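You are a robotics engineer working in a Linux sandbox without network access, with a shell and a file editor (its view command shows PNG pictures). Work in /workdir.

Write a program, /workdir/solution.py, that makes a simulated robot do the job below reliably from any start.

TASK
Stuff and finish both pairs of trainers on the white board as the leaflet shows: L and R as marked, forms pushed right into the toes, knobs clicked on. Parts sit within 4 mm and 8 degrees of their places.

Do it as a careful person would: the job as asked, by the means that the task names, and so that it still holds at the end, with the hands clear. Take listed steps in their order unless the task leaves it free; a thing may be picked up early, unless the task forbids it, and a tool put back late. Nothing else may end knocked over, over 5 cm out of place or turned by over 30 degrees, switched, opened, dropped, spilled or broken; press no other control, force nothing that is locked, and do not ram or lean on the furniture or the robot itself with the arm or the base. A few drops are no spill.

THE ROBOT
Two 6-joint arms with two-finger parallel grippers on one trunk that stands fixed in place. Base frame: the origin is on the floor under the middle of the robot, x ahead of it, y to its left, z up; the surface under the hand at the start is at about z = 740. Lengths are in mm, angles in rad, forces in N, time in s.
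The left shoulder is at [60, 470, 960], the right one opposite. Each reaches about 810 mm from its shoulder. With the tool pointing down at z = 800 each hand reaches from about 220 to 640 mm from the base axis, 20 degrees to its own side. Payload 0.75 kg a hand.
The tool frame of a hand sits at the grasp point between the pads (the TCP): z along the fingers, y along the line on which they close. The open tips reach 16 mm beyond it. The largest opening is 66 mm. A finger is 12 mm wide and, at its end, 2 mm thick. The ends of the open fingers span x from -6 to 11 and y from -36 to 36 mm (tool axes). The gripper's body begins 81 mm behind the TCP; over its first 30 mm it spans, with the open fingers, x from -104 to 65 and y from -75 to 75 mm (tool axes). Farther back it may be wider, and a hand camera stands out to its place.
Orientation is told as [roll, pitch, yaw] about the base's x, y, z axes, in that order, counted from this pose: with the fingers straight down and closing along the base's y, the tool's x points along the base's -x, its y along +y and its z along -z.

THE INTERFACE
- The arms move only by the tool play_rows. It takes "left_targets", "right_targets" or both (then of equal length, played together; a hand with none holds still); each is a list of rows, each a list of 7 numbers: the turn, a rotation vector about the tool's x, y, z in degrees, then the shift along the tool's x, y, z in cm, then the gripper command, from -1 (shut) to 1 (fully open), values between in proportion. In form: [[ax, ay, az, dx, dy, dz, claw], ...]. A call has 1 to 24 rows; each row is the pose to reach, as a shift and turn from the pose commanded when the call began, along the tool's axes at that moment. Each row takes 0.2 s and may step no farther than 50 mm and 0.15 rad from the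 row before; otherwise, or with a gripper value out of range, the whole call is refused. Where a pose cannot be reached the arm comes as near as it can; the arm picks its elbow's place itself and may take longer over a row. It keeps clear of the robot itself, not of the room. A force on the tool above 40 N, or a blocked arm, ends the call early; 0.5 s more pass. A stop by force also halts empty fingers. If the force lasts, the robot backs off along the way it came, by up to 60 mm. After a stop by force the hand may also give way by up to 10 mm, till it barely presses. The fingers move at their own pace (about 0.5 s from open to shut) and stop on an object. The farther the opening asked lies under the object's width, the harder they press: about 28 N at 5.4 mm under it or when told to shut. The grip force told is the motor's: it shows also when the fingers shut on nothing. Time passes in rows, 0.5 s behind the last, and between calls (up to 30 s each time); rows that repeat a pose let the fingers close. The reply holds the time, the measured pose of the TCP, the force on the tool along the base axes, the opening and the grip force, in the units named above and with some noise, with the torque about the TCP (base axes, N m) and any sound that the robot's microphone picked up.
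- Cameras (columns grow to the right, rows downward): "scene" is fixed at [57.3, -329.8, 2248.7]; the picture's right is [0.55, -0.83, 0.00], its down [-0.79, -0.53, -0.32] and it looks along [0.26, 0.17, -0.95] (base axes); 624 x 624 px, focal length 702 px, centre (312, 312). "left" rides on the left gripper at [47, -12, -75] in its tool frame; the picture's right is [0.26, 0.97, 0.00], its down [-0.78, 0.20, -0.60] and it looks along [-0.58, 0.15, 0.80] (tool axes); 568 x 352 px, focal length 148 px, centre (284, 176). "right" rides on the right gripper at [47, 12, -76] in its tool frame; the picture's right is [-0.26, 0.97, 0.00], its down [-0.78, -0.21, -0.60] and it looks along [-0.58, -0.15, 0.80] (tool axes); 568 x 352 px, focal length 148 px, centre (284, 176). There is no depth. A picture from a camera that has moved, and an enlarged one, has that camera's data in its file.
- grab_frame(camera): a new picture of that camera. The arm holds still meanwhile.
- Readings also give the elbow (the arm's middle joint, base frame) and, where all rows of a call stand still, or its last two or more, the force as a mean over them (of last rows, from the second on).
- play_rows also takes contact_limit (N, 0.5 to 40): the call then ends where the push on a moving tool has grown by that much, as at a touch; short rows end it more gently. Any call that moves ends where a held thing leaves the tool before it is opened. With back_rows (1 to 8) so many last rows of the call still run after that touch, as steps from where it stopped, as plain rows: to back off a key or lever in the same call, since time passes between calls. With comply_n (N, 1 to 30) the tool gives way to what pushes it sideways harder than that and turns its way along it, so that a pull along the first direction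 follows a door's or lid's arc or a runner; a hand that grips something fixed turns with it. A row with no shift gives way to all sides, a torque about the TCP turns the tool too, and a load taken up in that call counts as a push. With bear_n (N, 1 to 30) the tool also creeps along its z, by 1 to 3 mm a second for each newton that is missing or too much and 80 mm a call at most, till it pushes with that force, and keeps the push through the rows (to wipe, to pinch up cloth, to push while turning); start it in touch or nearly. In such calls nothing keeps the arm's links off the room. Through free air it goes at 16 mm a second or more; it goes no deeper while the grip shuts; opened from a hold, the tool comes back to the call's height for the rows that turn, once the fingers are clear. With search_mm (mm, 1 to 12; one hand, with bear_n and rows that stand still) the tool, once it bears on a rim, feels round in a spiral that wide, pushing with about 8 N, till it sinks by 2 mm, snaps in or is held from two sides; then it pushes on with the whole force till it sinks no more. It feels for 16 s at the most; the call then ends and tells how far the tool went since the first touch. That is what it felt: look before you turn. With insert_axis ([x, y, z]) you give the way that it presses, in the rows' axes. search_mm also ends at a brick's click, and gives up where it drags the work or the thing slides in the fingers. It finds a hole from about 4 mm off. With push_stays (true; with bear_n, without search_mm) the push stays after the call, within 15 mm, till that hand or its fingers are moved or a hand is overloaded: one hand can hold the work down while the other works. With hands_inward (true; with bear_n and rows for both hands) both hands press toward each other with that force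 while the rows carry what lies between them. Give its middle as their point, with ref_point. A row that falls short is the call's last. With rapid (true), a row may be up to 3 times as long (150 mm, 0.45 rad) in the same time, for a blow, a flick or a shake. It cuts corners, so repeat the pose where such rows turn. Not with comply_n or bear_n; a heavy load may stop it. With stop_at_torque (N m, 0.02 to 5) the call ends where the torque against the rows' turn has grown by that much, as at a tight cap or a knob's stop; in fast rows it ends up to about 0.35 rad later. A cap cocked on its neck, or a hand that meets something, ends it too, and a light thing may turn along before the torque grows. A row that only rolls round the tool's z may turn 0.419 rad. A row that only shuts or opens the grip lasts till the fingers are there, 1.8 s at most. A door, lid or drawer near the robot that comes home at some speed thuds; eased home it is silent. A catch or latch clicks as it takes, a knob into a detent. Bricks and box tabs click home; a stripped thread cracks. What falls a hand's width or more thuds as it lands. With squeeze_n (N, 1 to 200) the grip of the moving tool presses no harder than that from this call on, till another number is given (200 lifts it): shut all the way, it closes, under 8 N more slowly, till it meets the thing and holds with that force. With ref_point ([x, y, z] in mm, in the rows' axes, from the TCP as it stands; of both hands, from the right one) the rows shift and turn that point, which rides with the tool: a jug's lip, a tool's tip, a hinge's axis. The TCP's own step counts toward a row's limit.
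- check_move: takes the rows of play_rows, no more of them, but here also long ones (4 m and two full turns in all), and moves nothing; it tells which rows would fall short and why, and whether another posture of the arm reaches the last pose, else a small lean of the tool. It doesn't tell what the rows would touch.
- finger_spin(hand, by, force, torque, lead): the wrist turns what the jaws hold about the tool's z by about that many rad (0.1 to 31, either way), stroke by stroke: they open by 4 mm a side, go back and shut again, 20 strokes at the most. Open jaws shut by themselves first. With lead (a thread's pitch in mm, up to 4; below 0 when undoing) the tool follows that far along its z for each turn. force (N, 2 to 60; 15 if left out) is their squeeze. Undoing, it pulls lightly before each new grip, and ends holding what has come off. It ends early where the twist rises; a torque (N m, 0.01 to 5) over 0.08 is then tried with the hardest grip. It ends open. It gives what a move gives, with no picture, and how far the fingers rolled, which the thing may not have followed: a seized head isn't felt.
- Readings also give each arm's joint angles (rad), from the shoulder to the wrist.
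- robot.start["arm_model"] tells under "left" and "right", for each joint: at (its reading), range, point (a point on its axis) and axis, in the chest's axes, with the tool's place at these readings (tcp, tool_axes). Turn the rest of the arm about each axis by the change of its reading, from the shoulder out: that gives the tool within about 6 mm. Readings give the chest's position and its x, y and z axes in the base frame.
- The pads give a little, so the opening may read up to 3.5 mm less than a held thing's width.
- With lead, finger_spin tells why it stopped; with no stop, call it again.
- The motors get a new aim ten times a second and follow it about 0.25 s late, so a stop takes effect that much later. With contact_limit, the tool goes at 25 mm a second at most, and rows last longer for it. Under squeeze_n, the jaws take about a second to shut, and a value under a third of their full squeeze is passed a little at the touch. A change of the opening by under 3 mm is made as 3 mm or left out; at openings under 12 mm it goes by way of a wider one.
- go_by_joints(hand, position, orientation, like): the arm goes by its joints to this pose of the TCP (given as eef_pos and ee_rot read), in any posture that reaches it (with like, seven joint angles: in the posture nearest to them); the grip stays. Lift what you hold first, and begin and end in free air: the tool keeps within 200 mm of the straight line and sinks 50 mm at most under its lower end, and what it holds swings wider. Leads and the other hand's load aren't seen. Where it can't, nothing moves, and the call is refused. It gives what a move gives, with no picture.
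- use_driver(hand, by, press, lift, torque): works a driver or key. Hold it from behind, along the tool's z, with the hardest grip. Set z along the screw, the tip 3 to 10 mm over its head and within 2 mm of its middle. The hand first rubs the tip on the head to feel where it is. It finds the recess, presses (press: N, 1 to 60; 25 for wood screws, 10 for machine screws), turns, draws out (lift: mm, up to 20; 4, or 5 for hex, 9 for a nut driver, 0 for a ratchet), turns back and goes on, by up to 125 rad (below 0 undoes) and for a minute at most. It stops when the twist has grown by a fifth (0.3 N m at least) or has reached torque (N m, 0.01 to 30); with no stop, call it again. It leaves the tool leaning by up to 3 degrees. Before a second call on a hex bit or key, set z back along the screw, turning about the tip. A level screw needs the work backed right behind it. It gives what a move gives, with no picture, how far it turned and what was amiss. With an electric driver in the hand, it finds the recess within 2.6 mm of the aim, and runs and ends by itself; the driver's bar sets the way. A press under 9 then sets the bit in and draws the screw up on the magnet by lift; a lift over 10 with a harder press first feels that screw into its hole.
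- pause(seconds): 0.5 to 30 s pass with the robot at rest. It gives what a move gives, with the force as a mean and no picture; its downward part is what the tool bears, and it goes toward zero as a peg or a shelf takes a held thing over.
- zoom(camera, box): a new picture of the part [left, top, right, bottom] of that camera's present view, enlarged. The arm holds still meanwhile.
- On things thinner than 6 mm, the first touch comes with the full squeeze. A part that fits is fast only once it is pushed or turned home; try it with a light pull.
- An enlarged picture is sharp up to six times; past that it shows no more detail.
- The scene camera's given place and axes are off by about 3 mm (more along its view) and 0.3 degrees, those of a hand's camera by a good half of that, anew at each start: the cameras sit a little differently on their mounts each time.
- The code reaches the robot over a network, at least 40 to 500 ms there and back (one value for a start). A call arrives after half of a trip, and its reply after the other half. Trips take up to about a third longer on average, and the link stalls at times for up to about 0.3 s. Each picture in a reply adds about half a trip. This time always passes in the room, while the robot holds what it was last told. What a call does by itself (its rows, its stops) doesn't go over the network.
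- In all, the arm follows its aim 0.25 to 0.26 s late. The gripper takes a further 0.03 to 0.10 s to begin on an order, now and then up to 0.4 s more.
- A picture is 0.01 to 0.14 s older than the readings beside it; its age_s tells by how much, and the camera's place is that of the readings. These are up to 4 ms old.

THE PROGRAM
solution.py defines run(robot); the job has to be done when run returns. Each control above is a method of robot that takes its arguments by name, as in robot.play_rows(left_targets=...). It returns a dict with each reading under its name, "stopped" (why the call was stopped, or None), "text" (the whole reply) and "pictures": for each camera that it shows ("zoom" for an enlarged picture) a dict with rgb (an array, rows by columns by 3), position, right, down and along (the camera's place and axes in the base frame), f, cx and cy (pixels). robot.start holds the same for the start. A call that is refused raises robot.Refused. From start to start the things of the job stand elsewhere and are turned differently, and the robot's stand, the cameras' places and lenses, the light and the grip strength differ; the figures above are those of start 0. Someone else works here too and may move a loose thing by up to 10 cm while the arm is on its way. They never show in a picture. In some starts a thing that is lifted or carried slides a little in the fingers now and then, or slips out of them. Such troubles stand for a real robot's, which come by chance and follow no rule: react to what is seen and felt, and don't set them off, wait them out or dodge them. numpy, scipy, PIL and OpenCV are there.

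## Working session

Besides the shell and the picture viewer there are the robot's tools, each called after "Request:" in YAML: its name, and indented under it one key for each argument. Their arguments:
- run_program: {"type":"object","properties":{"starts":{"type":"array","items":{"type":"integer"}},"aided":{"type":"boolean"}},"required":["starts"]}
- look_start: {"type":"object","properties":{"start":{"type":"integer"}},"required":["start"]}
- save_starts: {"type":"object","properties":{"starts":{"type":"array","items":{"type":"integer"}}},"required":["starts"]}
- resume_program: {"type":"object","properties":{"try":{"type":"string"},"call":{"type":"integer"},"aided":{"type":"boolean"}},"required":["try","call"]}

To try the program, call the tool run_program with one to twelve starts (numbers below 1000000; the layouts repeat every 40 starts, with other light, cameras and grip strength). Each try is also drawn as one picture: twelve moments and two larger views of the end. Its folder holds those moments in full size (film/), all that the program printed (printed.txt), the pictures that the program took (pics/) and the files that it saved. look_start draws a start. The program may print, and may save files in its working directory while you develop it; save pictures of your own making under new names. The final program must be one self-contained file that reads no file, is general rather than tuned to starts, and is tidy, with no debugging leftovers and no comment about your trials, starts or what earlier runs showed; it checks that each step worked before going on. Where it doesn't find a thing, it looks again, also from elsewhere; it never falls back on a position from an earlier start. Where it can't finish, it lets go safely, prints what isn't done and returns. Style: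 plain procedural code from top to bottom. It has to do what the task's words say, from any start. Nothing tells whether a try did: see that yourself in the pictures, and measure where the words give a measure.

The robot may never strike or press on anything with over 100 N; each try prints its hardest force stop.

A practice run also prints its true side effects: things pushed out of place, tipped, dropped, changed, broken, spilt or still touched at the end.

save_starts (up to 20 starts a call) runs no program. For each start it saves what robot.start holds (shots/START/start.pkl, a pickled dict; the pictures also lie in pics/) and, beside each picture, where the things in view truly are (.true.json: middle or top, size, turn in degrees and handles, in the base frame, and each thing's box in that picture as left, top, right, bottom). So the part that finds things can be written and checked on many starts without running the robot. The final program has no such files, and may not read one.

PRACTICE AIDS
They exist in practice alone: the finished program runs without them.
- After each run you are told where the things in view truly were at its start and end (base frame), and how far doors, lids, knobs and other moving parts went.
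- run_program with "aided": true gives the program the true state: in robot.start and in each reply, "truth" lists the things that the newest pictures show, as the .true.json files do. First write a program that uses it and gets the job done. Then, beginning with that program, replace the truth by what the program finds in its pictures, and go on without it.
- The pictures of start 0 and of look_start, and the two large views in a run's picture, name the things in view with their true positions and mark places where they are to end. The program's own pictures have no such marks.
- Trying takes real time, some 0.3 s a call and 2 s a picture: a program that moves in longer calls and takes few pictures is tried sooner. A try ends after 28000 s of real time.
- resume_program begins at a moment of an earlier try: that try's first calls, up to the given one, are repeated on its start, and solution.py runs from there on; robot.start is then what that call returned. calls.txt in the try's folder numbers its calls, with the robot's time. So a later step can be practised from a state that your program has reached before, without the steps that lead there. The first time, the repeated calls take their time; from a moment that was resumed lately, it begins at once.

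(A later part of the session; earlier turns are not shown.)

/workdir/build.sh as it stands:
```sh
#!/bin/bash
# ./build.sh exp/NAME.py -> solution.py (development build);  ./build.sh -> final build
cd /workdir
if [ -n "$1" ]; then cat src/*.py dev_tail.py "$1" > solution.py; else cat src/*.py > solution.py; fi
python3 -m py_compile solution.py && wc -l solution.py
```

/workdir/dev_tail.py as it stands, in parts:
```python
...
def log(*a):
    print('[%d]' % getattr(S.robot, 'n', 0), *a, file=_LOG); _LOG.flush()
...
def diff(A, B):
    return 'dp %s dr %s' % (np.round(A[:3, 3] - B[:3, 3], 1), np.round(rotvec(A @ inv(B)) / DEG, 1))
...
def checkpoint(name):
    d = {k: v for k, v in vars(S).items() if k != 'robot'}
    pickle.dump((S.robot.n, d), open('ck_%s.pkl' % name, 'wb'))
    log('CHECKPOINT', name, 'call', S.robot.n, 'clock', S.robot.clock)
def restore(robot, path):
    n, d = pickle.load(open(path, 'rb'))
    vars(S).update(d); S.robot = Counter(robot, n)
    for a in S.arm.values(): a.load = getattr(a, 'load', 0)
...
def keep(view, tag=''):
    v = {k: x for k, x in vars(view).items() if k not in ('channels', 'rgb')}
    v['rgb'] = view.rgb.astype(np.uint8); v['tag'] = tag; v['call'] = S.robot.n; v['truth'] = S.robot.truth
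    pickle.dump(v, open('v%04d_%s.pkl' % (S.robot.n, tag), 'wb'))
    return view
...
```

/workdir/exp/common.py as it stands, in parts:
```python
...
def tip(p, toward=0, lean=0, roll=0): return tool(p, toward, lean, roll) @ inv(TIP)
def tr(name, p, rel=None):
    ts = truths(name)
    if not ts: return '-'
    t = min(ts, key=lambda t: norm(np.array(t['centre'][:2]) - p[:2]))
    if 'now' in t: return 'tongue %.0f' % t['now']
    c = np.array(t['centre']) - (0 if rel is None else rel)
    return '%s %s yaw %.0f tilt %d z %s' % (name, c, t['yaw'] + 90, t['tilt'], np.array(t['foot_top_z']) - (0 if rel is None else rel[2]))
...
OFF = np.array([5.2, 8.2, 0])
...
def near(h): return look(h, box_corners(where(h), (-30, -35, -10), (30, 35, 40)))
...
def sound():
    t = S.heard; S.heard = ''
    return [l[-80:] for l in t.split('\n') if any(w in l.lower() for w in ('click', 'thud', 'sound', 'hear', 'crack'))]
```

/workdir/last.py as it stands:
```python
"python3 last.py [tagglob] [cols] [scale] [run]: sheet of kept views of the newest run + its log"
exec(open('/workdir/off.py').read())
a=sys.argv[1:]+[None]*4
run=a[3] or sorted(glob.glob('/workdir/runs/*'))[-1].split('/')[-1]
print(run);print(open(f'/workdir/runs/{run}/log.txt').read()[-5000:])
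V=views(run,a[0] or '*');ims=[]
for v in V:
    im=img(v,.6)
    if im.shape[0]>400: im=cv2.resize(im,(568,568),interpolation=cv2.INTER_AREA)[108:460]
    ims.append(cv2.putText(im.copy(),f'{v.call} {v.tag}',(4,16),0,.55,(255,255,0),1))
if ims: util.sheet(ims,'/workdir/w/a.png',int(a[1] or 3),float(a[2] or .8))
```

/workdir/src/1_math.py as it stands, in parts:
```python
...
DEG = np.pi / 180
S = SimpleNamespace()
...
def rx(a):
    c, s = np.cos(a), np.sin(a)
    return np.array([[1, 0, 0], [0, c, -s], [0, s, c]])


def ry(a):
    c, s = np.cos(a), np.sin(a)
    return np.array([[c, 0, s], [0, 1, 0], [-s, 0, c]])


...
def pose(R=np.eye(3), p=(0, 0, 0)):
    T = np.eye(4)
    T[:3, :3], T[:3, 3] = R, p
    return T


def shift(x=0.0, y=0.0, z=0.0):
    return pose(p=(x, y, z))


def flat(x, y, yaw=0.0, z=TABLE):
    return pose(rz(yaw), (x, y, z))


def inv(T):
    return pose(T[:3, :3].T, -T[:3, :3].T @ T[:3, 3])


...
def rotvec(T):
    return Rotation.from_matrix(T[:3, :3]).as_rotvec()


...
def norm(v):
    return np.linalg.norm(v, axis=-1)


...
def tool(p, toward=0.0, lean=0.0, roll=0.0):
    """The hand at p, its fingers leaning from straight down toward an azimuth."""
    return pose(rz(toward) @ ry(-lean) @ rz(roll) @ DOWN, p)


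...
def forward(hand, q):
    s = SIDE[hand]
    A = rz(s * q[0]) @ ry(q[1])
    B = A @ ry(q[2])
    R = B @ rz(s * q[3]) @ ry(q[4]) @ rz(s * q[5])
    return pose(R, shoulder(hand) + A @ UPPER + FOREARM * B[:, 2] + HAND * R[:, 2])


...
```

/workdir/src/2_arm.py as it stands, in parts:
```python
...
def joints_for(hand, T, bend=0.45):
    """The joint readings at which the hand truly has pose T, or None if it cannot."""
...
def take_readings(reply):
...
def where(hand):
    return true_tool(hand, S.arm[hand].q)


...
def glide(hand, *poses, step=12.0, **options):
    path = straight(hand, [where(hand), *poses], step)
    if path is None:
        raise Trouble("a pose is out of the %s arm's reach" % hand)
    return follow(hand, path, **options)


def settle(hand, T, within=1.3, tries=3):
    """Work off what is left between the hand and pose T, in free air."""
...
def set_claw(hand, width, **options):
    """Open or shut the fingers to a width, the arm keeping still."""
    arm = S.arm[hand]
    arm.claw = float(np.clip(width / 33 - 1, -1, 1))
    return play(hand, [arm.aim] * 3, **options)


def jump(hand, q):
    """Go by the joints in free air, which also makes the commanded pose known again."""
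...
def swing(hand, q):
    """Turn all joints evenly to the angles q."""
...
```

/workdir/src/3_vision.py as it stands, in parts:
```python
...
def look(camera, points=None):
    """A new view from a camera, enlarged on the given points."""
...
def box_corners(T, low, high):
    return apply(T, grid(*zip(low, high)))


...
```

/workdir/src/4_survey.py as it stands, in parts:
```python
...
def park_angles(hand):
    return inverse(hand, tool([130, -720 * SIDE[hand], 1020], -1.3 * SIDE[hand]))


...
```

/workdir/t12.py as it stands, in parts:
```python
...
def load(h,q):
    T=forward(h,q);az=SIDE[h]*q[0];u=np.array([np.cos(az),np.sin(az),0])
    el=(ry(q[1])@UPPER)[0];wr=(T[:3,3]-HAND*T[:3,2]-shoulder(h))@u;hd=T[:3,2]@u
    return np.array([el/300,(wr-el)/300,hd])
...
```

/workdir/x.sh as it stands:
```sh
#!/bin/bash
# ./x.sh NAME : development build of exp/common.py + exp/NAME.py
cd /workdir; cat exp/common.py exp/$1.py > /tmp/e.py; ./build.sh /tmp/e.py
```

```bash
cd /workdir && python3 last.py '*' 4 0.6
```

```text
033_start0
[73] dp [-0.2 -0.9  1. ] dr [-0.1  0.1 -0.3]
[74] width 26.2
[75] knob [341. 165. 746.] yaw 73 tilt 0 z [740. 752.]
[77] knob [340. 167. 874.] yaw 74 tilt 0 z [868. 880.] 26.2
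[80] knob [41.  0. 95.] yaw 73 tilt 0 z [ 89. 100.] form c [-143.  152.    8.] yaw -88 tilt 0  origin (-143,-8) z [-8. 24.] | shoe [0. 0. 0.] yaw 1 tilt 0 | tongue 0
[80] CHECKPOINT over call 80 clock 129.3
[82] 3 None dp [-0.8  1.1  2.3] dr [ 0.5  0.  -0.2] [ 3.6 -1.7  4.2] 26.2 [] 
     knob [41.  0. 85.] yaw 73 tilt 0 z [80. 91.] form c [-143.  152.    8.] yaw -88 tilt 0  origin (-143,-8) z [-8. 24.] | shoe [0. 0. 0.] yaw 1 tilt 0 | tongue 0
[84] 0 None dp [ 0.5 -0.3 -0. ] dr [ 0.1  0.1 -0.4] [-12.8  11.1   2.9] 26.2 [] 
     knob [43. -1. 83.] yaw 73 tilt 0 z [77. 89.] form c [-143.  152.    8.] yaw -88 tilt 0  origin (-143,-8) z [-8. 24.] | shoe [0. 0. 0.] yaw 1 tilt 0 | tongue 0
[86] -3 None dp [-0.2  0.1 -2.5] dr [ 0.1  0.1 -0.3] [ 4.2 -4.7  5.4] 26.2 [] 
     knob [42.  0. 81.] yaw 73 tilt 0 z [75. 86.] form c [-143.  152.    8.] yaw -88 tilt 0  origin (-143,-8) z [-8. 24.] | shoe [0. 0. 0.] yaw 1 tilt 0 | tongue 0
[88] -6 None dp [ 0.2  0.7 -3.9] dr [ 0.   0.  -0.1] [ 1.  -0.7  5.2] 26.2 [] 
     knob [42.  0. 78.] yaw 74 tilt 0 z [72. 84.] form c [-143.  152.    8.] yaw -88 tilt 0  origin (-143,-8) z [-8. 24.] | shoe [1. 0. 0.] yaw 0 tilt 0 | tongue 0
[90] -10 None dp [ 0.3  0.3 -8.5] dr [ 0.4 -0.1 -0.4] [ 1.6 -1.9  5.8] 26.2 [] 
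     knob [43.  0. 75.] yaw 73 tilt 0 z [69. 81.] form c [-143.  152.    8.] yaw -88 tilt 0  origin (-143,-8) z [-8. 24.] | shoe [1. 0. 0.] yaw -1 tilt 0 | tongue 0
[92] -14 None dp [ 1.4  0.2 -8.6] dr [ 0.4 -0.3 -0.7] [ 0.1  0.6 10.4] 26.2 [] 
     knob [43. -1. 75.] yaw 73 tilt 1 z [69. 81.] form c [-143.  152.    8.] yaw -88 tilt 0  origin (-143,-8) z [-8. 24.] | shoe [2. 0. 0.] yaw -1 tilt 1 | tongue 0
[94] -18 None dp [ 2.4 -0.2 -8.9] dr [ 0.1 -0.7 -0.3] [ 1.4  0.3 11.4] 26.2 [] 
     knob [45. -1. 75.] yaw 73 tilt 1 z [69. 81.] form c [-143.  152.    8.] yaw -88 tilt 0  origin (-143,-8) z [-8. 24.] | shoe [3. 0. 1.] yaw -2 tilt 1 | tongue 0
[96] -24 None dp [ 5.1 -0.4 -9.1] dr [-0.4 -1.5 -0.1] [ 2.9 -2.2 13.3] 26.2 [] 
     knob [47. -1. 75.] yaw 73 tilt 2 z [68. 81.] form c [-143.  152.    8.] yaw -88 tilt 0  origin (-143,-8) z [-8. 24.] | shoe [5. 0. 2.] yaw -2 tilt 3 | tongue 0
[98] -30 None dp [  5.6  -1.3 -10.8] dr [-0.5 -1.9 -0.4] [-0.2  1.7 16.6] 26.2 [] 
     knob [48. -2. 73.] yaw 73 tilt 2 z [67. 79.] form c [-143.  152.    8.] yaw -88 tilt 0  origin (-143,-8) z [-8. 24.] | shoe [5. 0. 2.] yaw -2 tilt 3 | tongue 0
[100] -36 None dp [  7.3  -1.8 -11.5] dr [-0.5 -2.2 -1.1] [-11.2  11.9  20.8] 26.2 ['heard: snap'] 
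     knob [50. -2. 73.] yaw 73 tilt 5 z [66. 80.] form c [-143.  152.    8.] yaw -88 tilt 0  origin (-143,-8) z [-8. 24.] | shoe [ 6. -1.  3.] yaw -2 tilt 4 | tongue 0
[100] clock: 146.2
left_eef_pos: [535.3, 115.0, 831.9]
left_ee_rot: [-0.091, -0.623, 0.063]
left_ft_force: [-11.2, 11.9, 20.8]
left_wrist_torque: [0.36, -0.13, 0.05]
left_gripper_width: 26.2
left_grip_force: 27.8
left_joint angles: [0.764, 0.709, 0.0, 1.407, -0.679, 0.625, 1.279]
left_elbow: [233.1, 303.2, 1149.0]
right_eef_pos: [128.7, -715.0, 1024.0]
right_ee_rot: [0.0, -0.017, -1.302]
right_ft_force: [0.3, -1.9, -0.3]
right_wrist_torque: [0.03, 0.02, -0.01]
right_gripper_width: 66.0
right_grip_force: 0.1
right_joint angles: [-1.299, -0.349, 0.0, 2.049, 0.0, 1.424, 0.003]
right_elbow: [48.0, -425.1, 1261.8]
left joints allow a turn about the tool's z of: [4.363, -1.745]
chest position: [-0.4, 0.1, 959.9]
chest axes: [[1.0, 0.0, 0.0004], [0.0, 1.0, 0.0], [-0.0004, 0.0, 1.0]]
heard: snap
[104] knob [41. -1. 74.] yaw 74 tilt 0 z [68. 79.] form c [-143.  152.    8.] yaw -88 tilt 0  origin (-143,-8) z [-8. 24.] | shoe [-1. -1.  0.] yaw -1 tilt 0 | tongue 0 []
[104] [{'name': 'lacing knob', 'centre': [530.0, 113.0, 822.0], 'size': [27.0, 27.0, 12.0], 'yaw': -16.0, 'tilt': 0, 'foot_top_z': [816.0, 827.0]}, {'name': 'lacing knob', 'centre': [315.0, 103.0, 746.0], 'size': [27.0, 27.0, 12.0], 'yaw': -178.0, 'tilt': 0, 'foot_top_z': [740.0, 751.0]}, {'name': 'lacing knob', 'centre': [274.0, 27.0, 746.0], 'size': [27.0, 27.0, 12.0], 'yaw': -160.0, 'tilt': 0, 'foot_top_z': [740.0, 751.0]}, {'name': 'lacing knob', 'centre': [344.0, -41.0, 746.0], 'size': [27.0, 27.0, 12.0], 'yaw': 88.0, 'tilt': 0, 'foot_top_z': [740.0, 751.0]}]
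```

```bash
cd /workdir
cat > exp/e20.py <<'EOF'
def jac(h, q):
    T = forward(h, q); J = []
    for i in range(6):
        d = q.copy(); d[i] += 1e-5; U = forward(h, d)
        J.append(np.r_[(U[:3, 3] - T[:3, 3]) / 1000, rotvec(U @ inv(T))] / 1e-5)
    return np.array(J).T
def experiment(robot):
    restore(robot, '/workdir/runs/009_start0/ck_shoe.pkl')
    h = 'left'; arm = S.arm[h]; rows = []
    set_claw(h, 0)
    for p, to, lean, roll in (((-34, 50), 0, 35, 0), ((30, -50), -80, 40, 60), ((-34, 50), -45, 5, 0)):
        G = S.board @ tip([*p, 8], to * DEG, lean * DEG, roll * DEG)
        swing(h, joints_for(h, shift(z=140) @ G)); glide(h, shift(z=10) @ G)
        for d in ((0, 0, 0), (0, 0, -8), (0, 0, -16), (0, 0, -26), (6, 0, -26), (-8, 0, -26), (0, 8, -26), (0, -8, -26), (0, 0, -12), (0, 0, 0)):
            st = glide(h, shift(*d) @ G, step=4)
            take_readings(S.robot.pause(seconds=0.6)); r = S.robot.last
            w = np.r_[r[h + '_ft_force'], r[h + '_wrist_torque']]
            rows.append((arm.q, arm.aim, w, jac(h, arm.q)))
            log(d, st, diff(where(h), G), w, (arm.aim - arm.q) * 1000, jac(h, arm.q).T @ w)
        glide(h, shift(z=140) @ G)
    pickle.dump(rows, open('rows.pkl', 'wb'))
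EOF
./x.sh e20
```

```text
728 solution.py
```

Request:
resume_program:
  try: "009_start0"
  call: 64

```text
start 0: the program ran to its end; ended at 151 s after 24 calls; force stops 1, the hardest at 40 N; side effects: none; picture: runs/034_start0/film.png
truly, at the start (base frame, mm): small black trainer middle [519.0, -297.0, 787.0], turned -91.0 degrees; small shoe form middle [325.0, 401.0, 756.0], turned 115.0 degrees; small black trainer middle [537.0, 396.0, 787.0], turned -108.0 degrees; small shoe form middle [346.0, 266.0, 756.0], turned -178.0 degrees; small orange trainer middle [518.0, 232.0, 787.0], turned -83.0 degrees; small shoe form middle [343.0, -305.0, 756.0], turned -3.0 degrees; small orange trainer middle [615.0, -448.0, 787.0], turned 75.0 degrees; small shoe form middle [412.0, -503.0, 756.0], turned -51.0 degrees; black size ring middle [330.0, -93.0, 747.0], turned 17.0 degrees; orange size ring middle [291.0, -39.0, 747.0], turned -9.0 degrees; yellow lot card middle [306.0, -212.0, 782.0], turned -7.0 degrees; lacing knob middle [340.0, 165.0, 746.0], turned -17.0 degrees; lacing knob middle [315.0, 103.0, 746.0], turned -178.0 degrees; lacing knob middle [274.0, 27.0, 746.0], turned -160.0 degrees; lacing knob middle [344.0, -41.0, 746.0], turned 88.0 degrees; small orange left trainer tongue middle [520.0, 233.0, 805.0], turned to 0.0 degrees (shut -40.0, open 75.0)
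truly, at the end (base frame, mm): small black trainer middle [519.0, -297.0, 787.0], turned -91.0 degrees; small shoe form middle [325.0, 401.0, 756.0], turned 115.0 degrees; small black trainer middle [537.0, 396.0, 787.0], turned -108.0 degrees; small shoe form middle [346.0, 266.0, 756.0], turned -178.0 degrees; small orange trainer middle [489.0, 114.0, 795.0], turned -89.0 degrees; small shoe form middle [343.0, -305.0, 756.0], turned -3.0 degrees; small orange trainer middle [615.0, -448.0, 787.0], turned 75.0 degrees; small shoe form middle [412.0, -503.0, 756.0], turned -51.0 degrees; black size ring middle [330.0, -93.0, 747.0], turned 17.0 degrees; orange size ring middle [291.0, -39.0, 747.0], turned -9.0 degrees; yellow lot card middle [306.0, -212.0, 782.0], turned -7.0 degrees; lacing knob middle [340.0, 165.0, 746.0], turned -17.0 degrees; lacing knob middle [315.0, 103.0, 746.0], turned -178.0 degrees; lacing knob middle [274.0, 27.0, 746.0], turned -160.0 degrees; lacing knob middle [344.0, -41.0, 746.0], turned 88.0 degrees; small orange left trainer tongue middle [491.0, 114.0, 813.0], turned to 0.2 degrees (shut -40.0, open 75.0)
truly, parts that move: small orange left trainer tongue turns from -40 (shut) to 75 (open) degrees: 0 at the start, 0 to 0.2 on the way, 0.2 at the end
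or(h, shift(z=140) @ G)); glide(h, shift(z=10) @ G)
    ~~~~~^^^^^^^^^^^^^^^^^^^^^^^^^^^^^^^^^^^^
  File "solution.py", line 299, in swing
    fine = [now + (q - now) * t for t in np.linspace(0, 1, 121)]
                   ~~^~~~~
TypeError: unsupported operand type(s) for -: 'NoneType' and 'float'
```

```bash
cd /workdir && cut -c1-200 runs/034_start0/log.txt | head -12; python3 - <<'EOF'
import pickle,numpy as np
np.set_printoptions(precision=3,suppress=True,linewidth=200)
R=pickle.load(open('/workdir/runs/034_start0/rows.pkl','rb'))
D=np.array([a-q for q,a,w,J in R]);T=np.array([J.T@w for q,a,w,J in R])
for j in range(6):
    A=np.c_[D[:,j],np.kron(np.eye(3),np.ones((10,1)))]
    x,res,*_=np.linalg.lstsq(A,T[:,j],rcond=None)
    print(j,x,np.std(A@x-T[:,j]),np.std(T[:,j]))
EOF
```

```text
[69] (0, 0, 0) None dp [ 0.8 -2.3  4.1] dr [-0.3  0.1  0.1] [-8.   13.1   7.8   0.32  0.15  0.24] [  2.49  -3.73  -2.8  -13.46 -11.02  12.47] [-1.64 -1.26  2.95  0.23  3.01  0.03]
[71] (0, 0, -8) None dp [ 1.1 -2.9  3.6] dr [-0.2 -0.9 -0.3] [-1.8  -2.   17.4   0.66  0.2   0.3 ] [ -1.57  12.4    0.63   7.04 -12.43   4.04] [ 1.29 -9.74 -5.06 -1.07  0.09 -0.11]
[73] (0, 0, -16) stopped in row 6 (left hand): the force on the tool passed its limit at 40 N (the readings are from after the stop); the commanded pose is now the measured one dp [ 1.5 -5.8  4.2] dr 
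[75] (0, 0, -26) None dp [  5.1 -10.5   3.7] dr [-1.6 -1.8 -0.7] [-15.7   17.6   18.     0.31   0.21   0.21] [ -6.43  37.13  -2.21   0.74 -16.18   1.99] [ 0.21 -5.87  2.14  0.31  3.7   0.01]
[77] (6, 0, -26) None dp [ 10.5 -12.3   3.7] dr [-2.6 -1.7  0. ] [-17.9   20.9   19.3    0.11  -0.02  -0.09] [-7.48 36.42 -1.15  2.91 -9.61  3.28] [ 0.16 -6.26  2.57  0.12  3.96 -0.14]
[79] (-8, 0, -26) None dp [  7.8 -10.1   3.8] dr [-2.5 -2.8 -0.8] [ 16.2  -17.2    8.4    0.27  -0.16   0.19] [14.84 29.65 20.52 28.18  7.76  3.63] [ -0.93  -9.4  -10.12  -2.4   -3.29  -0.01]
[81] (0, 8, -26) None dp [ 7.6 -8.7  3.6] dr [-3.5 -2.5 -0.8] [ 10.2  -20.2    7.2    0.3   -0.26   0.15] [-6.14 32.25 17.65 24.34 13.94 -5.94] [ 3.07 -8.59 -9.63 -1.69 -3.85 -0.07]
[83] (0, -8, -26) None dp [  8.7 -14.    3.7] dr [-1.9 -2.   0.6] [-14.8   23.7   18.6    0.01  -0.02  -0.23] [ 6.3  38.48 -8.7  15.85 -7.56  2.15] [-2.18 -5.76  2.91 -0.25  4.41 -0.2 ]
[85] (0, 0, -12) None dp [ 4.6 -3.6  4.7] dr [-2.1 -0.9  0.7] [ 5.5  -6.8  -7.7  -0.29 -0.11 -0.22] [  1.96 -19.71  -4.19   5.01   3.62  -1.99] [ 0.35  2.58 -0.71 -0.02 -1.64 -0.03]
[87] (0, 0, 0) None dp [2.4 0.  4.2] dr [-0.1 -0.4  0.3] [-3.9   7.6   0.6  -0.28 -0.09 -0.24] [ 4.86 -2.32  0.48  4.43 -2.58 -1.53] [-0.93  1.02  2.33  0.22  1.19 -0.05]
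Traceback (most recent call last):
  File "solution.py", line 673, in runTraceback (most recent call last):
  File "<stdin>", line 3, in <module>
FileNotFoundError: [Errno 2] No such file or directory: '/workdir/runs/034_start0/rows.pkl'
```

```bash
cd /workdir
cat > exp/e21.py <<'EOF'
def experiment(robot):
    restore(robot, '/workdir/runs/009_start0/ck_shoe.pkl')
    jump('left', park_angles('left'))
    h = 'right'; arm = S.arm[h]
    O = S.board[:3, 3] + [119, 0, 0] - OFF
    K = flat(*(np.array([306, -212]) + OFF[:2]), 83 * DEG, 745)
    G = K @ tip([4, 0, 66], 0, 55 * DEG)
    arm.claw = 1
    swing(h, joints_for(h, shift(z=110) @ G))
    keep(look(h, box_corners(K, (-30, -40, -5), (30, 40, 80))), 'card')
    glide(h, G @ shift(z=-30)); settle(h, G @ shift(z=-30))
    keep(look(h, box_corners(K, (-30, -40, -5), (30, 40, 80))), 'above')
    glide(h, G, step=6); settle(h, G, 1.2, 2); log(diff(where(h), G))
    checkpoint('pre')
    set_claw(h, 0); log('width', arm.width, sound())
    held = inv(where(h)) @ K
    keep(near(h), 'held'); log(tr('card', K[:3, 3]))
    glide(h, shift(z=30) @ G, step=6); glide(h, shift(z=130) @ G)
    keep(look(h), 'lift'); log(tr('card', K[:3, 3]), arm.width)
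    P = S.board @ shift(119, 0, 31) @ inv(held)
    swing(h, joints_for(h, shift(z=90) @ P))
    glide(h, shift(z=8) @ P); settle(h, shift(z=8) @ P)
    keep(look(h, box_corners(S.board @ shift(119), (-20, -40, 10), (20, 40, 110))), 'over'); log(tr('card', O, O))
    checkpoint('over')
    for dz in (0, -4, -8, -12, -16, -22):
        st = glide(h, shift(z=dz) @ P, step=3)
        keep(look(h, box_corners(S.board @ shift(119), (-20, -40, 10), (20, 40, 60))), 'in'); log(dz, st, diff(where(h), P), arm.width, sound(), tr('card', O, O))
        if st: break
    set_claw(h, 66); glide(h, shift(-30, 0, 40) @ P)
    keep(look(h, box_corners(S.board @ shift(119), (-20, -40, 10), (20, 40, 110))), 'done'); log(tr('card', O, O), sound())
EOF
./x.sh e21
```

```text
737 solution.py
```

Request:
resume_program:
  try: "009_start0"
  call: 64
  aided: true

```text
start 0: the program ran to its end; ended at 151 s after 34 calls; force stops 0; side effects: none; picture: runs/035_start0/film.png
truly, at the start (base frame, mm): small black trainer middle [519.0, -297.0, 787.0], turned -91.0 degrees; small shoe form middle [325.0, 401.0, 756.0], turned 115.0 degrees; small black trainer middle [537.0, 396.0, 787.0], turned -108.0 degrees; small shoe form middle [346.0, 266.0, 756.0], turned -178.0 degrees; small orange trainer middle [518.0, 232.0, 787.0], turned -83.0 degrees; small shoe form middle [343.0, -305.0, 756.0], turned -3.0 degrees; small orange trainer middle [615.0, -448.0, 787.0], turned 75.0 degrees; small shoe form middle [412.0, -503.0, 756.0], turned -51.0 degrees; black size ring middle [330.0, -93.0, 747.0], turned 17.0 degrees; orange size ring middle [291.0, -39.0, 747.0], turned -9.0 degrees; yellow lot card middle [306.0, -212.0, 782.0], turned -7.0 degrees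; lacing knob middle [340.0, 165.0, 746.0], turned -17.0 degrees; lacing knob middle [315.0, 103.0, 746.0], turned -178.0 degrees; lacing knob middle [274.0, 27.0, 746.0], turned -160.0 degrees; lacing knob middle [344.0, -41.0, 746.0], turned 88.0 degrees; small orange left trainer tongue middle [520.0, 233.0, 805.0], turned to 0.0 degrees (shut -40.0, open 75.0)
truly, at the end (base frame, mm): small black trainer middle [519.0, -297.0, 787.0], turned -91.0 degrees; small shoe form middle [325.0, 401.0, 756.0], turned 115.0 degrees; small black trainer middle [537.0, 396.0, 787.0], turned -108.0 degrees; small shoe form middle [346.0, 266.0, 756.0], turned -178.0 degrees; small orange trainer middle [489.0, 114.0, 795.0], turned -89.0 degrees; small shoe form middle [343.0, -305.0, 756.0], turned -3.0 degrees; small orange trainer middle [615.0, -448.0, 787.0], turned 75.0 degrees; small shoe form middle [412.0, -503.0, 756.0], turned -51.0 degrees; black size ring middle [330.0, -93.0, 747.0], turned 17.0 degrees; orange size ring middle [291.0, -39.0, 747.0], turned -9.0 degrees; yellow lot card middle [606.0, -35.0, 793.0], turned -89.0 degrees; lacing knob middle [340.0, 165.0, 746.0], turned -17.0 degrees; lacing knob middle [315.0, 103.0, 746.0], turned -178.0 degrees; lacing knob middle [274.0, 27.0, 746.0], turned -160.0 degrees; lacing knob middle [344.0, -41.0, 746.0], turned 88.0 degrees; small orange left trainer tongue middle [491.0, 114.0, 813.0], turned to 0.2 degrees (shut -40.0, open 75.0)
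truly, parts that move: small orange left trainer tongue turns from -40 (shut) to 75 (open) degrees: 0 at the start, 0 to 0.2 on the way, 0.2 at the end
```

```bash
cd /workdir && python3 last.py '*' 3 0.7
```

```text
035_start0
[72] dp [-0.5 -0.1  0.5] dr [-0.2  0.4 -0. ]
[72] CHECKPOINT pre call 72 clock 123.6
[73] width 49.0 []
[74] card [ 306. -212.  783.] yaw 83 tilt 0 z [745. 820.]
[77] card [ 305. -212.  912.] yaw 84 tilt 0 z [875. 950.] 49.0
[83] card [-0.59 -1.5  74.  ] yaw 1 tilt 0 z [ 37. 112.]
[83] CHECKPOINT over call 83 clock 138.9
[85] 0 None dp [-0.8  1.  -0.6] dr [-0.   0.2 -0.1] 49.0 [] card [-2.59  0.5  67.  ] yaw 0 tilt 0 z [ 30. 105.]
[87] -4 None dp [ 0.5 -0.7 -4.5] dr [0.1 0.1 0.1] 49.0 [] card [-0.59 -1.5  64.  ] yaw 0 tilt 0 z [ 26. 101.]
[89] -8 None dp [ 0.3 -0.1 -7.9] dr [-0.4 -0.1  0. ] 49.0 [] card [-0.59 -0.5  60.  ] yaw 0 tilt 0 z [23. 98.]
[91] -12 None dp [  0.4  -0.2 -12.8] dr [-0.4  0.1  0.3] 49.0 [] card [-0.59 -1.5  55.  ] yaw 1 tilt 0 z [18. 93.]
[93] -16 None dp [ -0.1  -0.3 -14.7] dr [-0.2 -0.1  0.2] 49.0 [] card [-0.59 -1.5  53.  ] yaw 0 tilt 0 z [16. 91.]
[95] -22 None dp [  1.1   1.2 -14.6] dr [-0.1 -0.3  0.3] 49.0 [] card [-0.59  0.5  53.  ] yaw 1 tilt 0 z [16. 91.]
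[98] card [-0.59  0.5  53.  ] yaw 1 tilt 0 z [16. 91.] []
```

View /workdir/w/a.png

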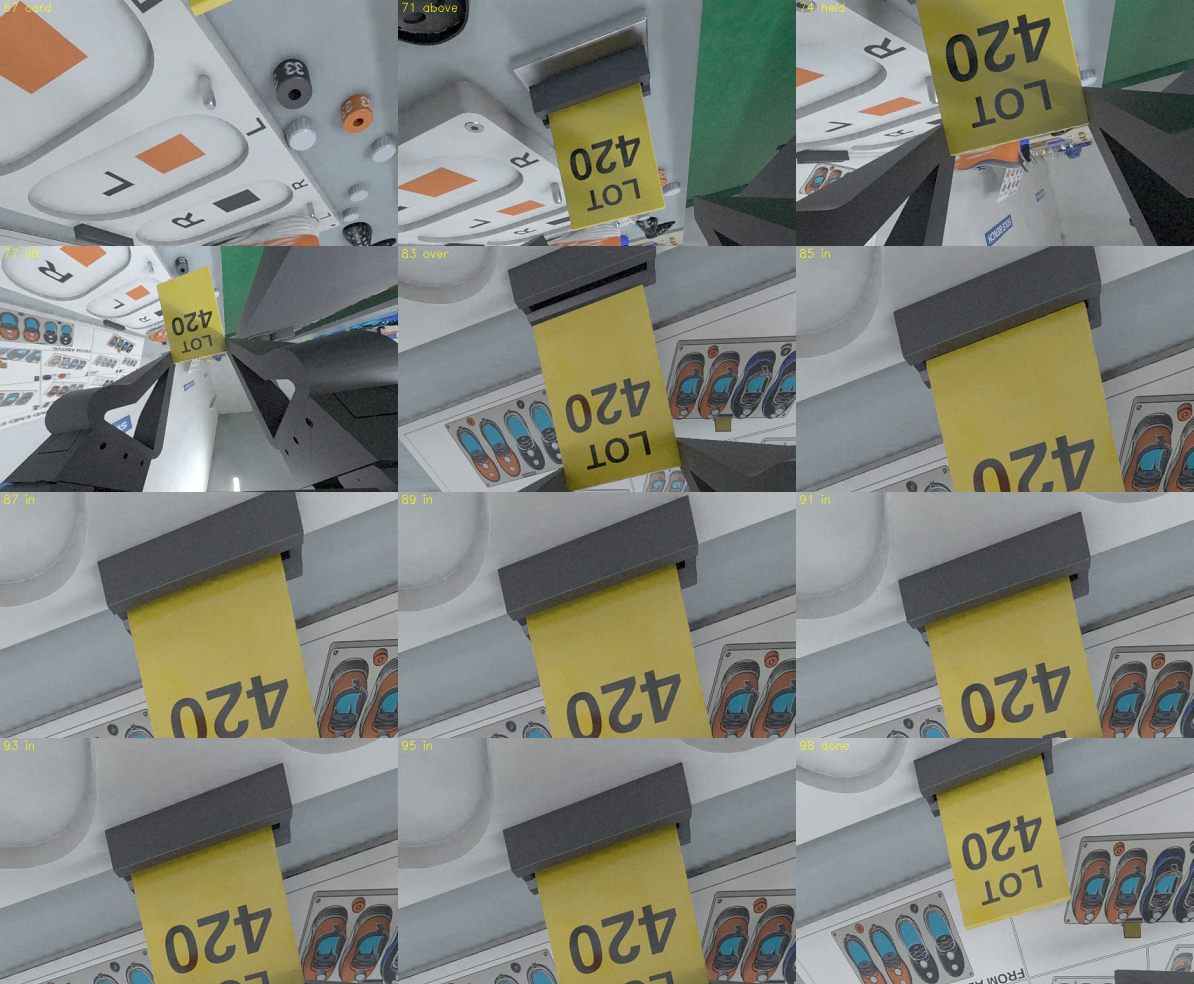

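```bash
cd /workdir
cat > exp/e22.py <<'EOF'
def experiment(robot):
    restore(robot, '/workdir/runs/035_start0/ck_pre.pkl')
    h = 'right'; arm = S.arm[h]
    O = S.board[:3, 3] + [119, 0, 0] - OFF
    K = flat(*(np.array([306, -212]) + OFF[:2]), 83 * DEG, 745)
    glide(h, where(h) @ shift(z=-30))
    al, be, L, psi = 4 * DEG, 14 * DEG, 62 * DEG, 30 * DEG
    C = pose(rx(be) @ ry(-al), (0, 0, 0))
    z = C[:3, :3].T @ np.array([np.sin(L) * np.cos(psi), np.sin(L) * np.sin(psi), -np.cos(L)])
    y = np.array([0, 1, 0]) - z[1] * z; y /= norm(y); log('phi', np.arcsin(z[1]) / DEG)
    G = K @ pose(np.c_[np.cross(y, z), y, z], (0, 0, 68)) @ shift(-2, 0, -16 + 5 + 25 * abs(z[1]))
    glide(h, G @ shift(z=-35)); glide(h, G, step=6); settle(h, G, 1.2, 2); log(diff(where(h), G))
    set_claw(h, 0); log('width', arm.width, sound())
    held = inv(where(h)) @ K
    keep(near(h), 'held'); log(tr('card', K[:3, 3]))
    glide(h, shift(z=30) @ G, step=6); glide(h, shift(z=130) @ G)
    keep(look(h), 'lift'); log(tr('card', K[:3, 3]), arm.width)
    take_readings(S.robot.pause(seconds=15)); near(h); log(tr('card', K[:3, 3]), arm.width)
    P = S.board @ shift(119, -24.5, 31) @ C @ shift(y=25) @ inv(held)
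    swing(h, joints_for(h, shift(z=90) @ P))
    glide(h, shift(z=8) @ P); settle(h, shift(z=8) @ P)
    keep(look(h, box_corners(S.board @ shift(119), (-20, -40, 10), (20, 40, 110))), 'over'); log(tr('card', O, O), arm.width)
    checkpoint('over')
    for dz in (0, -4, -8):
        st = glide(h, shift(z=dz) @ P, step=3)
        keep(look(h, box_corners(S.board @ shift(119), (-20, -40, 10), (20, 40, 60))), 'in'); log(dz, st, diff(where(h), P), arm.width, sound(), tr('card', O, O))
        if st: break
    set_claw(h, 66); 
    keep(look(h, box_corners(S.board @ shift(119), (-20, -40, 10), (20, 40, 110))), 'open'); log(tr('card', O, O), sound())
    glide(h, where(h) @ shift(z=-40))
    keep(look(h, box_corners(S.board @ shift(119), (-20, -40, 10), (20, 40, 110))), 'done'); log(tr('card', O, O), sound())
    swing(h, joints_for(h, tool([400, -200, 1000], .6, .5)))
    for q2 in (.6, .5, .45, .4, .35, .3, .25, .3, .4):
        q = np.array([.6, 1.36 - q2 / 2 + .1, q2, .2, .5, 0]); q[1] -= .15
        st = swing(h, q); f = arm.force.copy(); e = (arm.q - q) * 1000
        T = forward(h, q); st2 = swing(h, q + [0, .015, 0, 0, -.02, 0])
        log(q2, T[:3, 3], st, f, e, st2, arm.force)
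EOF
./x.sh e22
```

```text
744 solution.py
```

Request:
resume_program:
  try: "035_start0"
  call: 72
  aided: true

```text
start 0: the program ran to its end; ended at 166 s after 24 calls; force stops 0; side effects: none; picture: runs/036_start0/film.png
truly, at the start (base frame, mm): small black trainer middle [519.0, -297.0, 787.0], turned -91.0 degrees; small shoe form middle [325.0, 401.0, 756.0], turned 115.0 degrees; small black trainer middle [537.0, 396.0, 787.0], turned -108.0 degrees; small shoe form middle [346.0, 266.0, 756.0], turned -178.0 degrees; small orange trainer middle [518.0, 232.0, 787.0], turned -83.0 degrees; small shoe form middle [343.0, -305.0, 756.0], turned -3.0 degrees; small orange trainer middle [615.0, -448.0, 787.0], turned 75.0 degrees; small shoe form middle [412.0, -503.0, 756.0], turned -51.0 degrees; black size ring middle [330.0, -93.0, 747.0], turned 17.0 degrees; orange size ring middle [291.0, -39.0, 747.0], turned -9.0 degrees; yellow lot card middle [306.0, -212.0, 782.0], turned -7.0 degrees; lacing knob middle [340.0, 165.0, 746.0], turned -17.0 degrees; lacing knob middle [315.0, 103.0, 746.0], turned -178.0 degrees; lacing knob middle [274.0, 27.0, 746.0], turned -160.0 degrees; lacing knob middle [344.0, -41.0, 746.0], turned 88.0 degrees; small orange left trainer tongue middle [520.0, 233.0, 805.0], turned to 0.0 degrees (shut -40.0, open 75.0)
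truly, at the end (base frame, mm): small black trainer middle [520.0, -298.0, 787.0], turned -88.0 degrees; small shoe form middle [325.0, 401.0, 756.0], turned 115.0 degrees; small black trainer middle [537.0, 396.0, 787.0], turned -108.0 degrees; small shoe form middle [346.0, 266.0, 756.0], turned -178.0 degrees; small orange trainer middle [489.0, 114.0, 795.0], turned -89.0 degrees; small orange trainer middle [615.0, -448.0, 787.0], turned 75.0 degrees; small shoe form middle [412.0, -503.0, 756.0], turned -51.0 degrees; black size ring middle [330.0, -93.0, 747.0], turned 17.0 degrees; orange size ring middle [291.0, -39.0, 747.0], turned -9.0 degrees; yellow lot card middle [603.0, -36.0, 793.0], turned -90.0 degrees; lacing knob middle [340.0, 165.0, 746.0], turned -17.0 degrees; lacing knob middle [315.0, 103.0, 746.0], turned -178.0 degrees; lacing knob middle [274.0, 27.0, 746.0], turned -160.0 degrees; lacing knob middle [344.0, -41.0, 746.0], turned 88.0 degrees; leaflet middle [774.0, -42.0, 873.0], turned -86.0 degrees; small orange left trainer tongue middle [491.0, 114.0, 813.0], turned to 0.2 degrees (shut -40.0, open 75.0)
truly, parts that move: small orange left trainer tongue turns from -40 (shut) to 75 (open) degrees: 0 at the start, 0 to 0.2 on the way, 0.2 at the end
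~~~~~~^^^^^^^
  File "solution.py", line 737, in experiment
    glide(h, where(h) @ shift(z=-40))
    ~~~~~^^^^^^^^^^^^^^^^^^^^^^^^^^^^
  File "solution.py", line 263, in glide
    raise Trouble("a pose is out of the %s arm's reach" % hand)
<run_path>.Trouble: a pose is out of the right arm's reach
```

```bash
cd /workdir && python3 last.py '*' 4 0.55
```

```text
036_start0
[73] phi 18.347816070553733
[75] dp [-0.3 -0.5  1. ] dr [-0.3  0.1 -0.2]
[76] width 49.0 []
[77] card [ 306. -212.  783.] yaw 83 tilt 0 z [745. 820.]
[80] card [ 305. -213.  910.] yaw 83 tilt 0 z [872. 947.] 49.0
[82] card [ 307. -213.  913.] yaw 82 tilt 0 z [875. 950.] 48.3
[88] card [-5.59 -8.5  79.  ] yaw -2 tilt 15 z [ 36. 121.] 47.9
[88] CHECKPOINT over call 88 clock 160.0
[90] 0 None dp [-0.3 -0.1  0.4] dr [ 0.2  0.1 -0.2] 47.9 [] card [-5.59 -9.5  73.  ] yaw -2 tilt 16 z [ 30. 116.]
[92] -4 None dp [ 1.4 -0.7 -1.5] dr [ 0.2 -0.3 -0.1] 47.9 [] card [ -2.59 -10.5   71.  ] yaw -2 tilt 16 z [ 28. 113.]
[94] -8 None dp [ 2.1 -0.3 -6.6] dr [-0.6 -0.3  0.1] 47.9 [] card [ -2.59 -10.5   66.  ] yaw -2 tilt 15 z [ 23. 109.]
[96] card [-3.59 -0.5  53.  ] yaw 0 tilt 5 z [16. 91.] []
Traceback (most recent call last):
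  File "solution.py", line 673, in run
    experiment(robot)
    ~~~~~~~~~~^^^^^^^
  File "solution.py", line 737, in experiment
    glide(h, where(h) @ shift(z=-40))
    ~~~~~^^^^^^^^^^^^^^^^^^^^^^^^^^^^
  File "solution.py", line 263, in glide
    raise Trouble("a pose is out of the %s arm's reach" % hand)
<run_path>.Trouble: a pose is out of the right arm's reach
```

View /workdir/w/a.png

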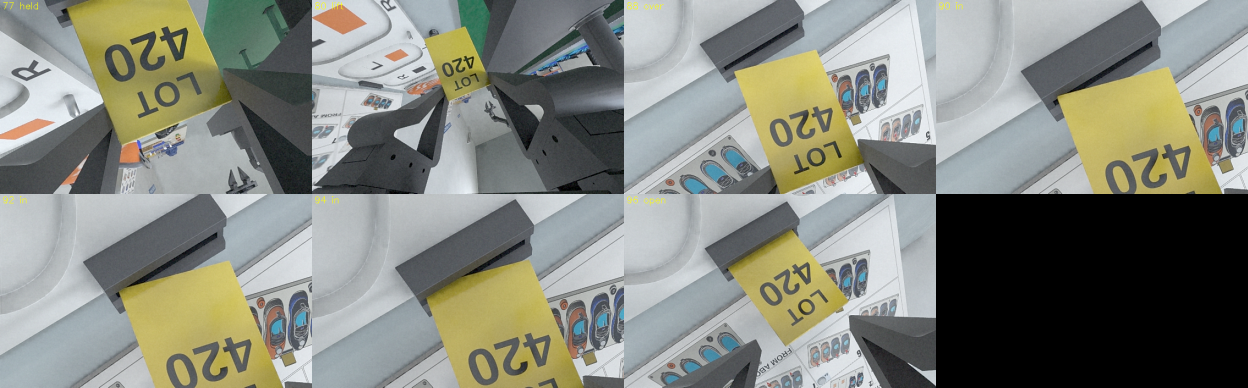

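```bash
cd /workdir
cat > exp/e23.py <<'EOF'
def experiment(robot):
    restore(robot, '/workdir/runs/009_start0/ck_shoe.pkl')
    jump('left', park_angles('left'))
    h = 'right'; arm = S.arm[h]
    O = S.board[:3, 3] + [-110, -100, 0] - OFF
    K = flat(*(np.array([291, -39]) + OFF[:2]))
    to, lean = 20 * DEG, 25 * DEG
    G = K @ tip([3 * np.cos(to), 3 * np.sin(to), 4], to, lean)
    arm.claw = 45 / 33 - 1
    swing(h, joints_for(h, shift(z=110) @ G))
    keep(look(h, box_corners(K, (-30, -30, 0), (30, 30, 12))), 'ring')
    glide(h, shift(z=25) @ G); settle(h, shift(z=25) @ G)
    glide(h, G, step=6); settle(h, G, 1.2, 2); log(diff(where(h), G))
    set_claw(h, 0); log('width', arm.width)
    held = inv(where(h)) @ K
    keep(near(h), 'held'); log(tr('orange size ring', K[:3, 3]))
    glide(h, shift(z=100) @ G)
    P = S.board @ shift(-110, -100, 36) @ inv(held)
    glide(h, shift(z=70) @ P); glide(h, shift(z=8) @ P); settle(h, shift(z=8) @ P)
    keep(near(h), 'over'); log(tr('orange size ring', O, O)); sound()
    for dz in (0, -4, -10, -16, -20):
        st = glide(h, shift(z=dz) @ P, step=3)
        keep(near(h), 'press'); log(dz, st, diff(where(h), P), arm.width, sound(), tr('orange size ring', O, O))
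    set_claw(h, 45); glide(h, shift(z=70) @ P)
    keep(near(h), 'done'); log(tr('orange size ring', O, O), sound())
    swing(h, joints_for(h, tool([400, -200, 1000], .6, .5)))
    look('scene'); log([t for t in S.robot.truth if 'leaf' in t['name']])
    for q2 in (.6, .5, .45, .4, .35, .3, .25, .3, .4):
        q = np.array([1.1, 1.36 - q2 / 2 + .1, q2, .2, .5, 0]); q[1] -= .15
        st = swing(h, q); f = arm.force.copy(); e = (arm.q - q) * 1000
        T = forward(h, q); st2 = swing(h, q + [0, .015, 0, 0, -.02, 0])
        log(q2, T[:3, 3], st, f, e, st2, arm.force)
    look(h); log([t for t in S.robot.truth if 'leaf' in t['name']])
EOF
./x.sh e23; grep -l leaflet shots/*/pics/*.true.json | wc -l; python3 - <<'EOF'
import json,glob,pickle
b=pickle.load(open('/workdir/w/boards.pkl','rb'))
for s in range(20):
    for f in glob.glob(f'/workdir/shots/{s}/pics/*.true.json'):
        t=[t for t in json.load(open(f))['things'] if 'leaf' in t['name']]
        if t: print(s,b[s].round(),{k:t[0][k] for k in ('centre','size','yaw','tilt','foot_top_z')}); break
EOF
```

```text
740 solution.py
0
```

Request:
resume_program:
  try: "009_start0"
  call: 64
  aided: true

```text
start 0: the program ran to its end; ended at 165 s after 47 calls; force stops 0; side effects: none; picture: runs/037_start0/film.png
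truly, at the start (base frame, mm): small black trainer middle [519.0, -297.0, 787.0], turned -91.0 degrees; small shoe form middle [325.0, 401.0, 756.0], turned 115.0 degrees; small black trainer middle [537.0, 396.0, 787.0], turned -108.0 degrees; small shoe form middle [346.0, 266.0, 756.0], turned -178.0 degrees; small orange trainer middle [518.0, 232.0, 787.0], turned -83.0 degrees; small shoe form middle [343.0, -305.0, 756.0], turned -3.0 degrees; small orange trainer middle [615.0, -448.0, 787.0], turned 75.0 degrees; small shoe form middle [412.0, -503.0, 756.0], turned -51.0 degrees; black size ring middle [330.0, -93.0, 747.0], turned 17.0 degrees; orange size ring middle [291.0, -39.0, 747.0], turned -9.0 degrees; yellow lot card middle [306.0, -212.0, 782.0], turned -7.0 degrees; lacing knob middle [340.0, 165.0, 746.0], turned -17.0 degrees; lacing knob middle [315.0, 103.0, 746.0], turned -178.0 degrees; lacing knob middle [274.0, 27.0, 746.0], turned -160.0 degrees; lacing knob middle [344.0, -41.0, 746.0], turned 88.0 degrees; small orange left trainer tongue middle [520.0, 233.0, 805.0], turned to 0.0 degrees (shut -40.0, open 75.0)
truly, at the end (base frame, mm): small black trainer middle [519.0, -297.0, 787.0], turned -91.0 degrees; small shoe form middle [325.0, 401.0, 756.0], turned 115.0 degrees; small black trainer middle [537.0, 396.0, 787.0], turned -108.0 degrees; small shoe form middle [346.0, 266.0, 756.0], turned -178.0 degrees; small orange trainer middle [489.0, 114.0, 795.0], turned -89.0 degrees; small shoe form middle [343.0, -305.0, 756.0], turned -3.0 degrees; small orange trainer middle [615.0, -448.0, 787.0], turned 75.0 degrees; small shoe form middle [412.0, -503.0, 756.0], turned -51.0 degrees; black size ring middle [330.0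, -93.0, 747.0], turned 17.0 degrees; orange size ring middle [377.0, -135.0, 763.0], turned -11.0 degrees; yellow lot card middle [306.0, -212.0, 782.0], turned -7.0 degrees; lacing knob middle [340.0, 165.0, 746.0], turned -17.0 degrees; lacing knob middle [315.0, 103.0, 746.0], turned -178.0 degrees; lacing knob middle [274.0, 27.0, 746.0], turned -160.0 degrees; lacing knob middle [344.0, -41.0, 746.0], turned 88.0 degrees; small orange left trainer tongue middle [491.0, 114.0, 813.0], turned to 0.2 degrees (shut -40.0, open 75.0)
truly, parts that move: small orange left trainer tongue turns from -40 (shut) to 75 (open) degrees: 0 at the start, 0 to 0.2 on the way, 0.2 at the end; small black left trainer tongue turns from -40 (shut) to 75 (open) degrees: 0 at the start, 0 to 0 on the way, 0 at the end
```

```bash
cd /workdir && python3 last.py '*' 4 0.55
```

```text
037_start0
[71] dp [ 0.6 -0.2  0.2] dr [-0.3  0.   0.4]
[72] width 25.2
[73] orange size ring [291. -38. 747.] yaw 80 tilt 0 z [740. 754.]
[77] orange size ring [-0.59  2.5  51.  ] yaw 80 tilt 0 z [44. 58.]
[79] 0 None dp [-1.8  0.1 -1.2] dr [-0.2  0.2  0.7] 25.2 [] orange size ring [-1.59  1.5  42.  ] yaw 81 tilt 0 z [35. 49.]
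[81] -4 None dp [ 0.6  1.2 -2.9] dr [ 0.4 -0.2  0.1] 25.2 [] orange size ring [ 0.41  2.5  40.  ] yaw 80 tilt 1 z [33. 47.]
[83] -10 None dp [ 1.7  1.1 -4.4] dr [ 0.2 -0.4 -0.2] 25.2 [] orange size ring [ 1.41  2.5  39.  ] yaw 77 tilt 5 z [31. 48.]
[85] -16 None dp [  0.3  -0.1 -15. ] dr [-0.1 -0.4  0.1] 24.8 [] orange size ring [-0.59  0.5  29.  ] yaw 76 tilt 13 z [18. 40.]
[87] -20 None dp [  0.5  -0.1 -16.2] dr [-0.  -0.2 -0.1] 24.8 [] orange size ring [-0.59  0.5  28.  ] yaw 75 tilt 13 z [17. 39.]
[90] orange size ring [-0.59  0.5  23.  ] yaw 79 tilt 0 z [16. 30.] []
[92] []
[94] 0.6 [386.53 213.51 956.31] None [-14.6 -26.4  -0.2] [-3.38 -6.86 16.35 13.88 -3.12 -3.08] None [-12.8 -26.8  -0.1]
[96] 0.5 [391.11 222.51 965.58] None [-14.4 -25.6  -0.7] [-2.38  0.72  2.26  5.43  5.55 -5.54] None [ -9.4 -15.    1.5]
[98] 0.45 [393.08 226.38 970.21] None [-15.9 -25.9  -1.6] [ -1.62   1.69  -3.53   9.39   6.14 -15.35] None [4.6 8.1 3.9]
[100] 0.4 [394.83 229.81 974.83] None [-14.1 -22.8   0.1] [ -1.47   5.47 -10.65   2.28  11.56  -5.45] None [2.9 6.5 4.6]
[102] 0.35 [396.36 232.82 979.45] None [-11.2 -19.3  -0.1] [ -0.95  -1.32   5.06   4.83   4.09 -20.11] None [ -9.8 -16.4   1.4]
[104] 0.3 [397.67 235.39 984.05] None [-1.2 -2.2 -5.7] [ 1. -3. -5. -5. -4.  5.] None [5.8 8.1 2.9]
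[106] 0.25 [398.75 237.52 988.63] None [-3.9 -4.3 -0.8] [ -2. -24.  90.   8. -39.  -9.] None [-5.1 -8.2  3.2]
[108] 0.3 [397.67 235.39 984.05] None [12.7 19.5 -4.5] [ -1.59 -19.58  38.13  10.87 -11.92 -14.45] None [ -8.6 -11.4   2.1]
[110] 0.4 [394.83 229.81 974.83] None [16.  26.1 -1.8] [  0.  -2.   8.   8.   4. -16.] None [-3.3 -7.3  3.4]
[111] []
```

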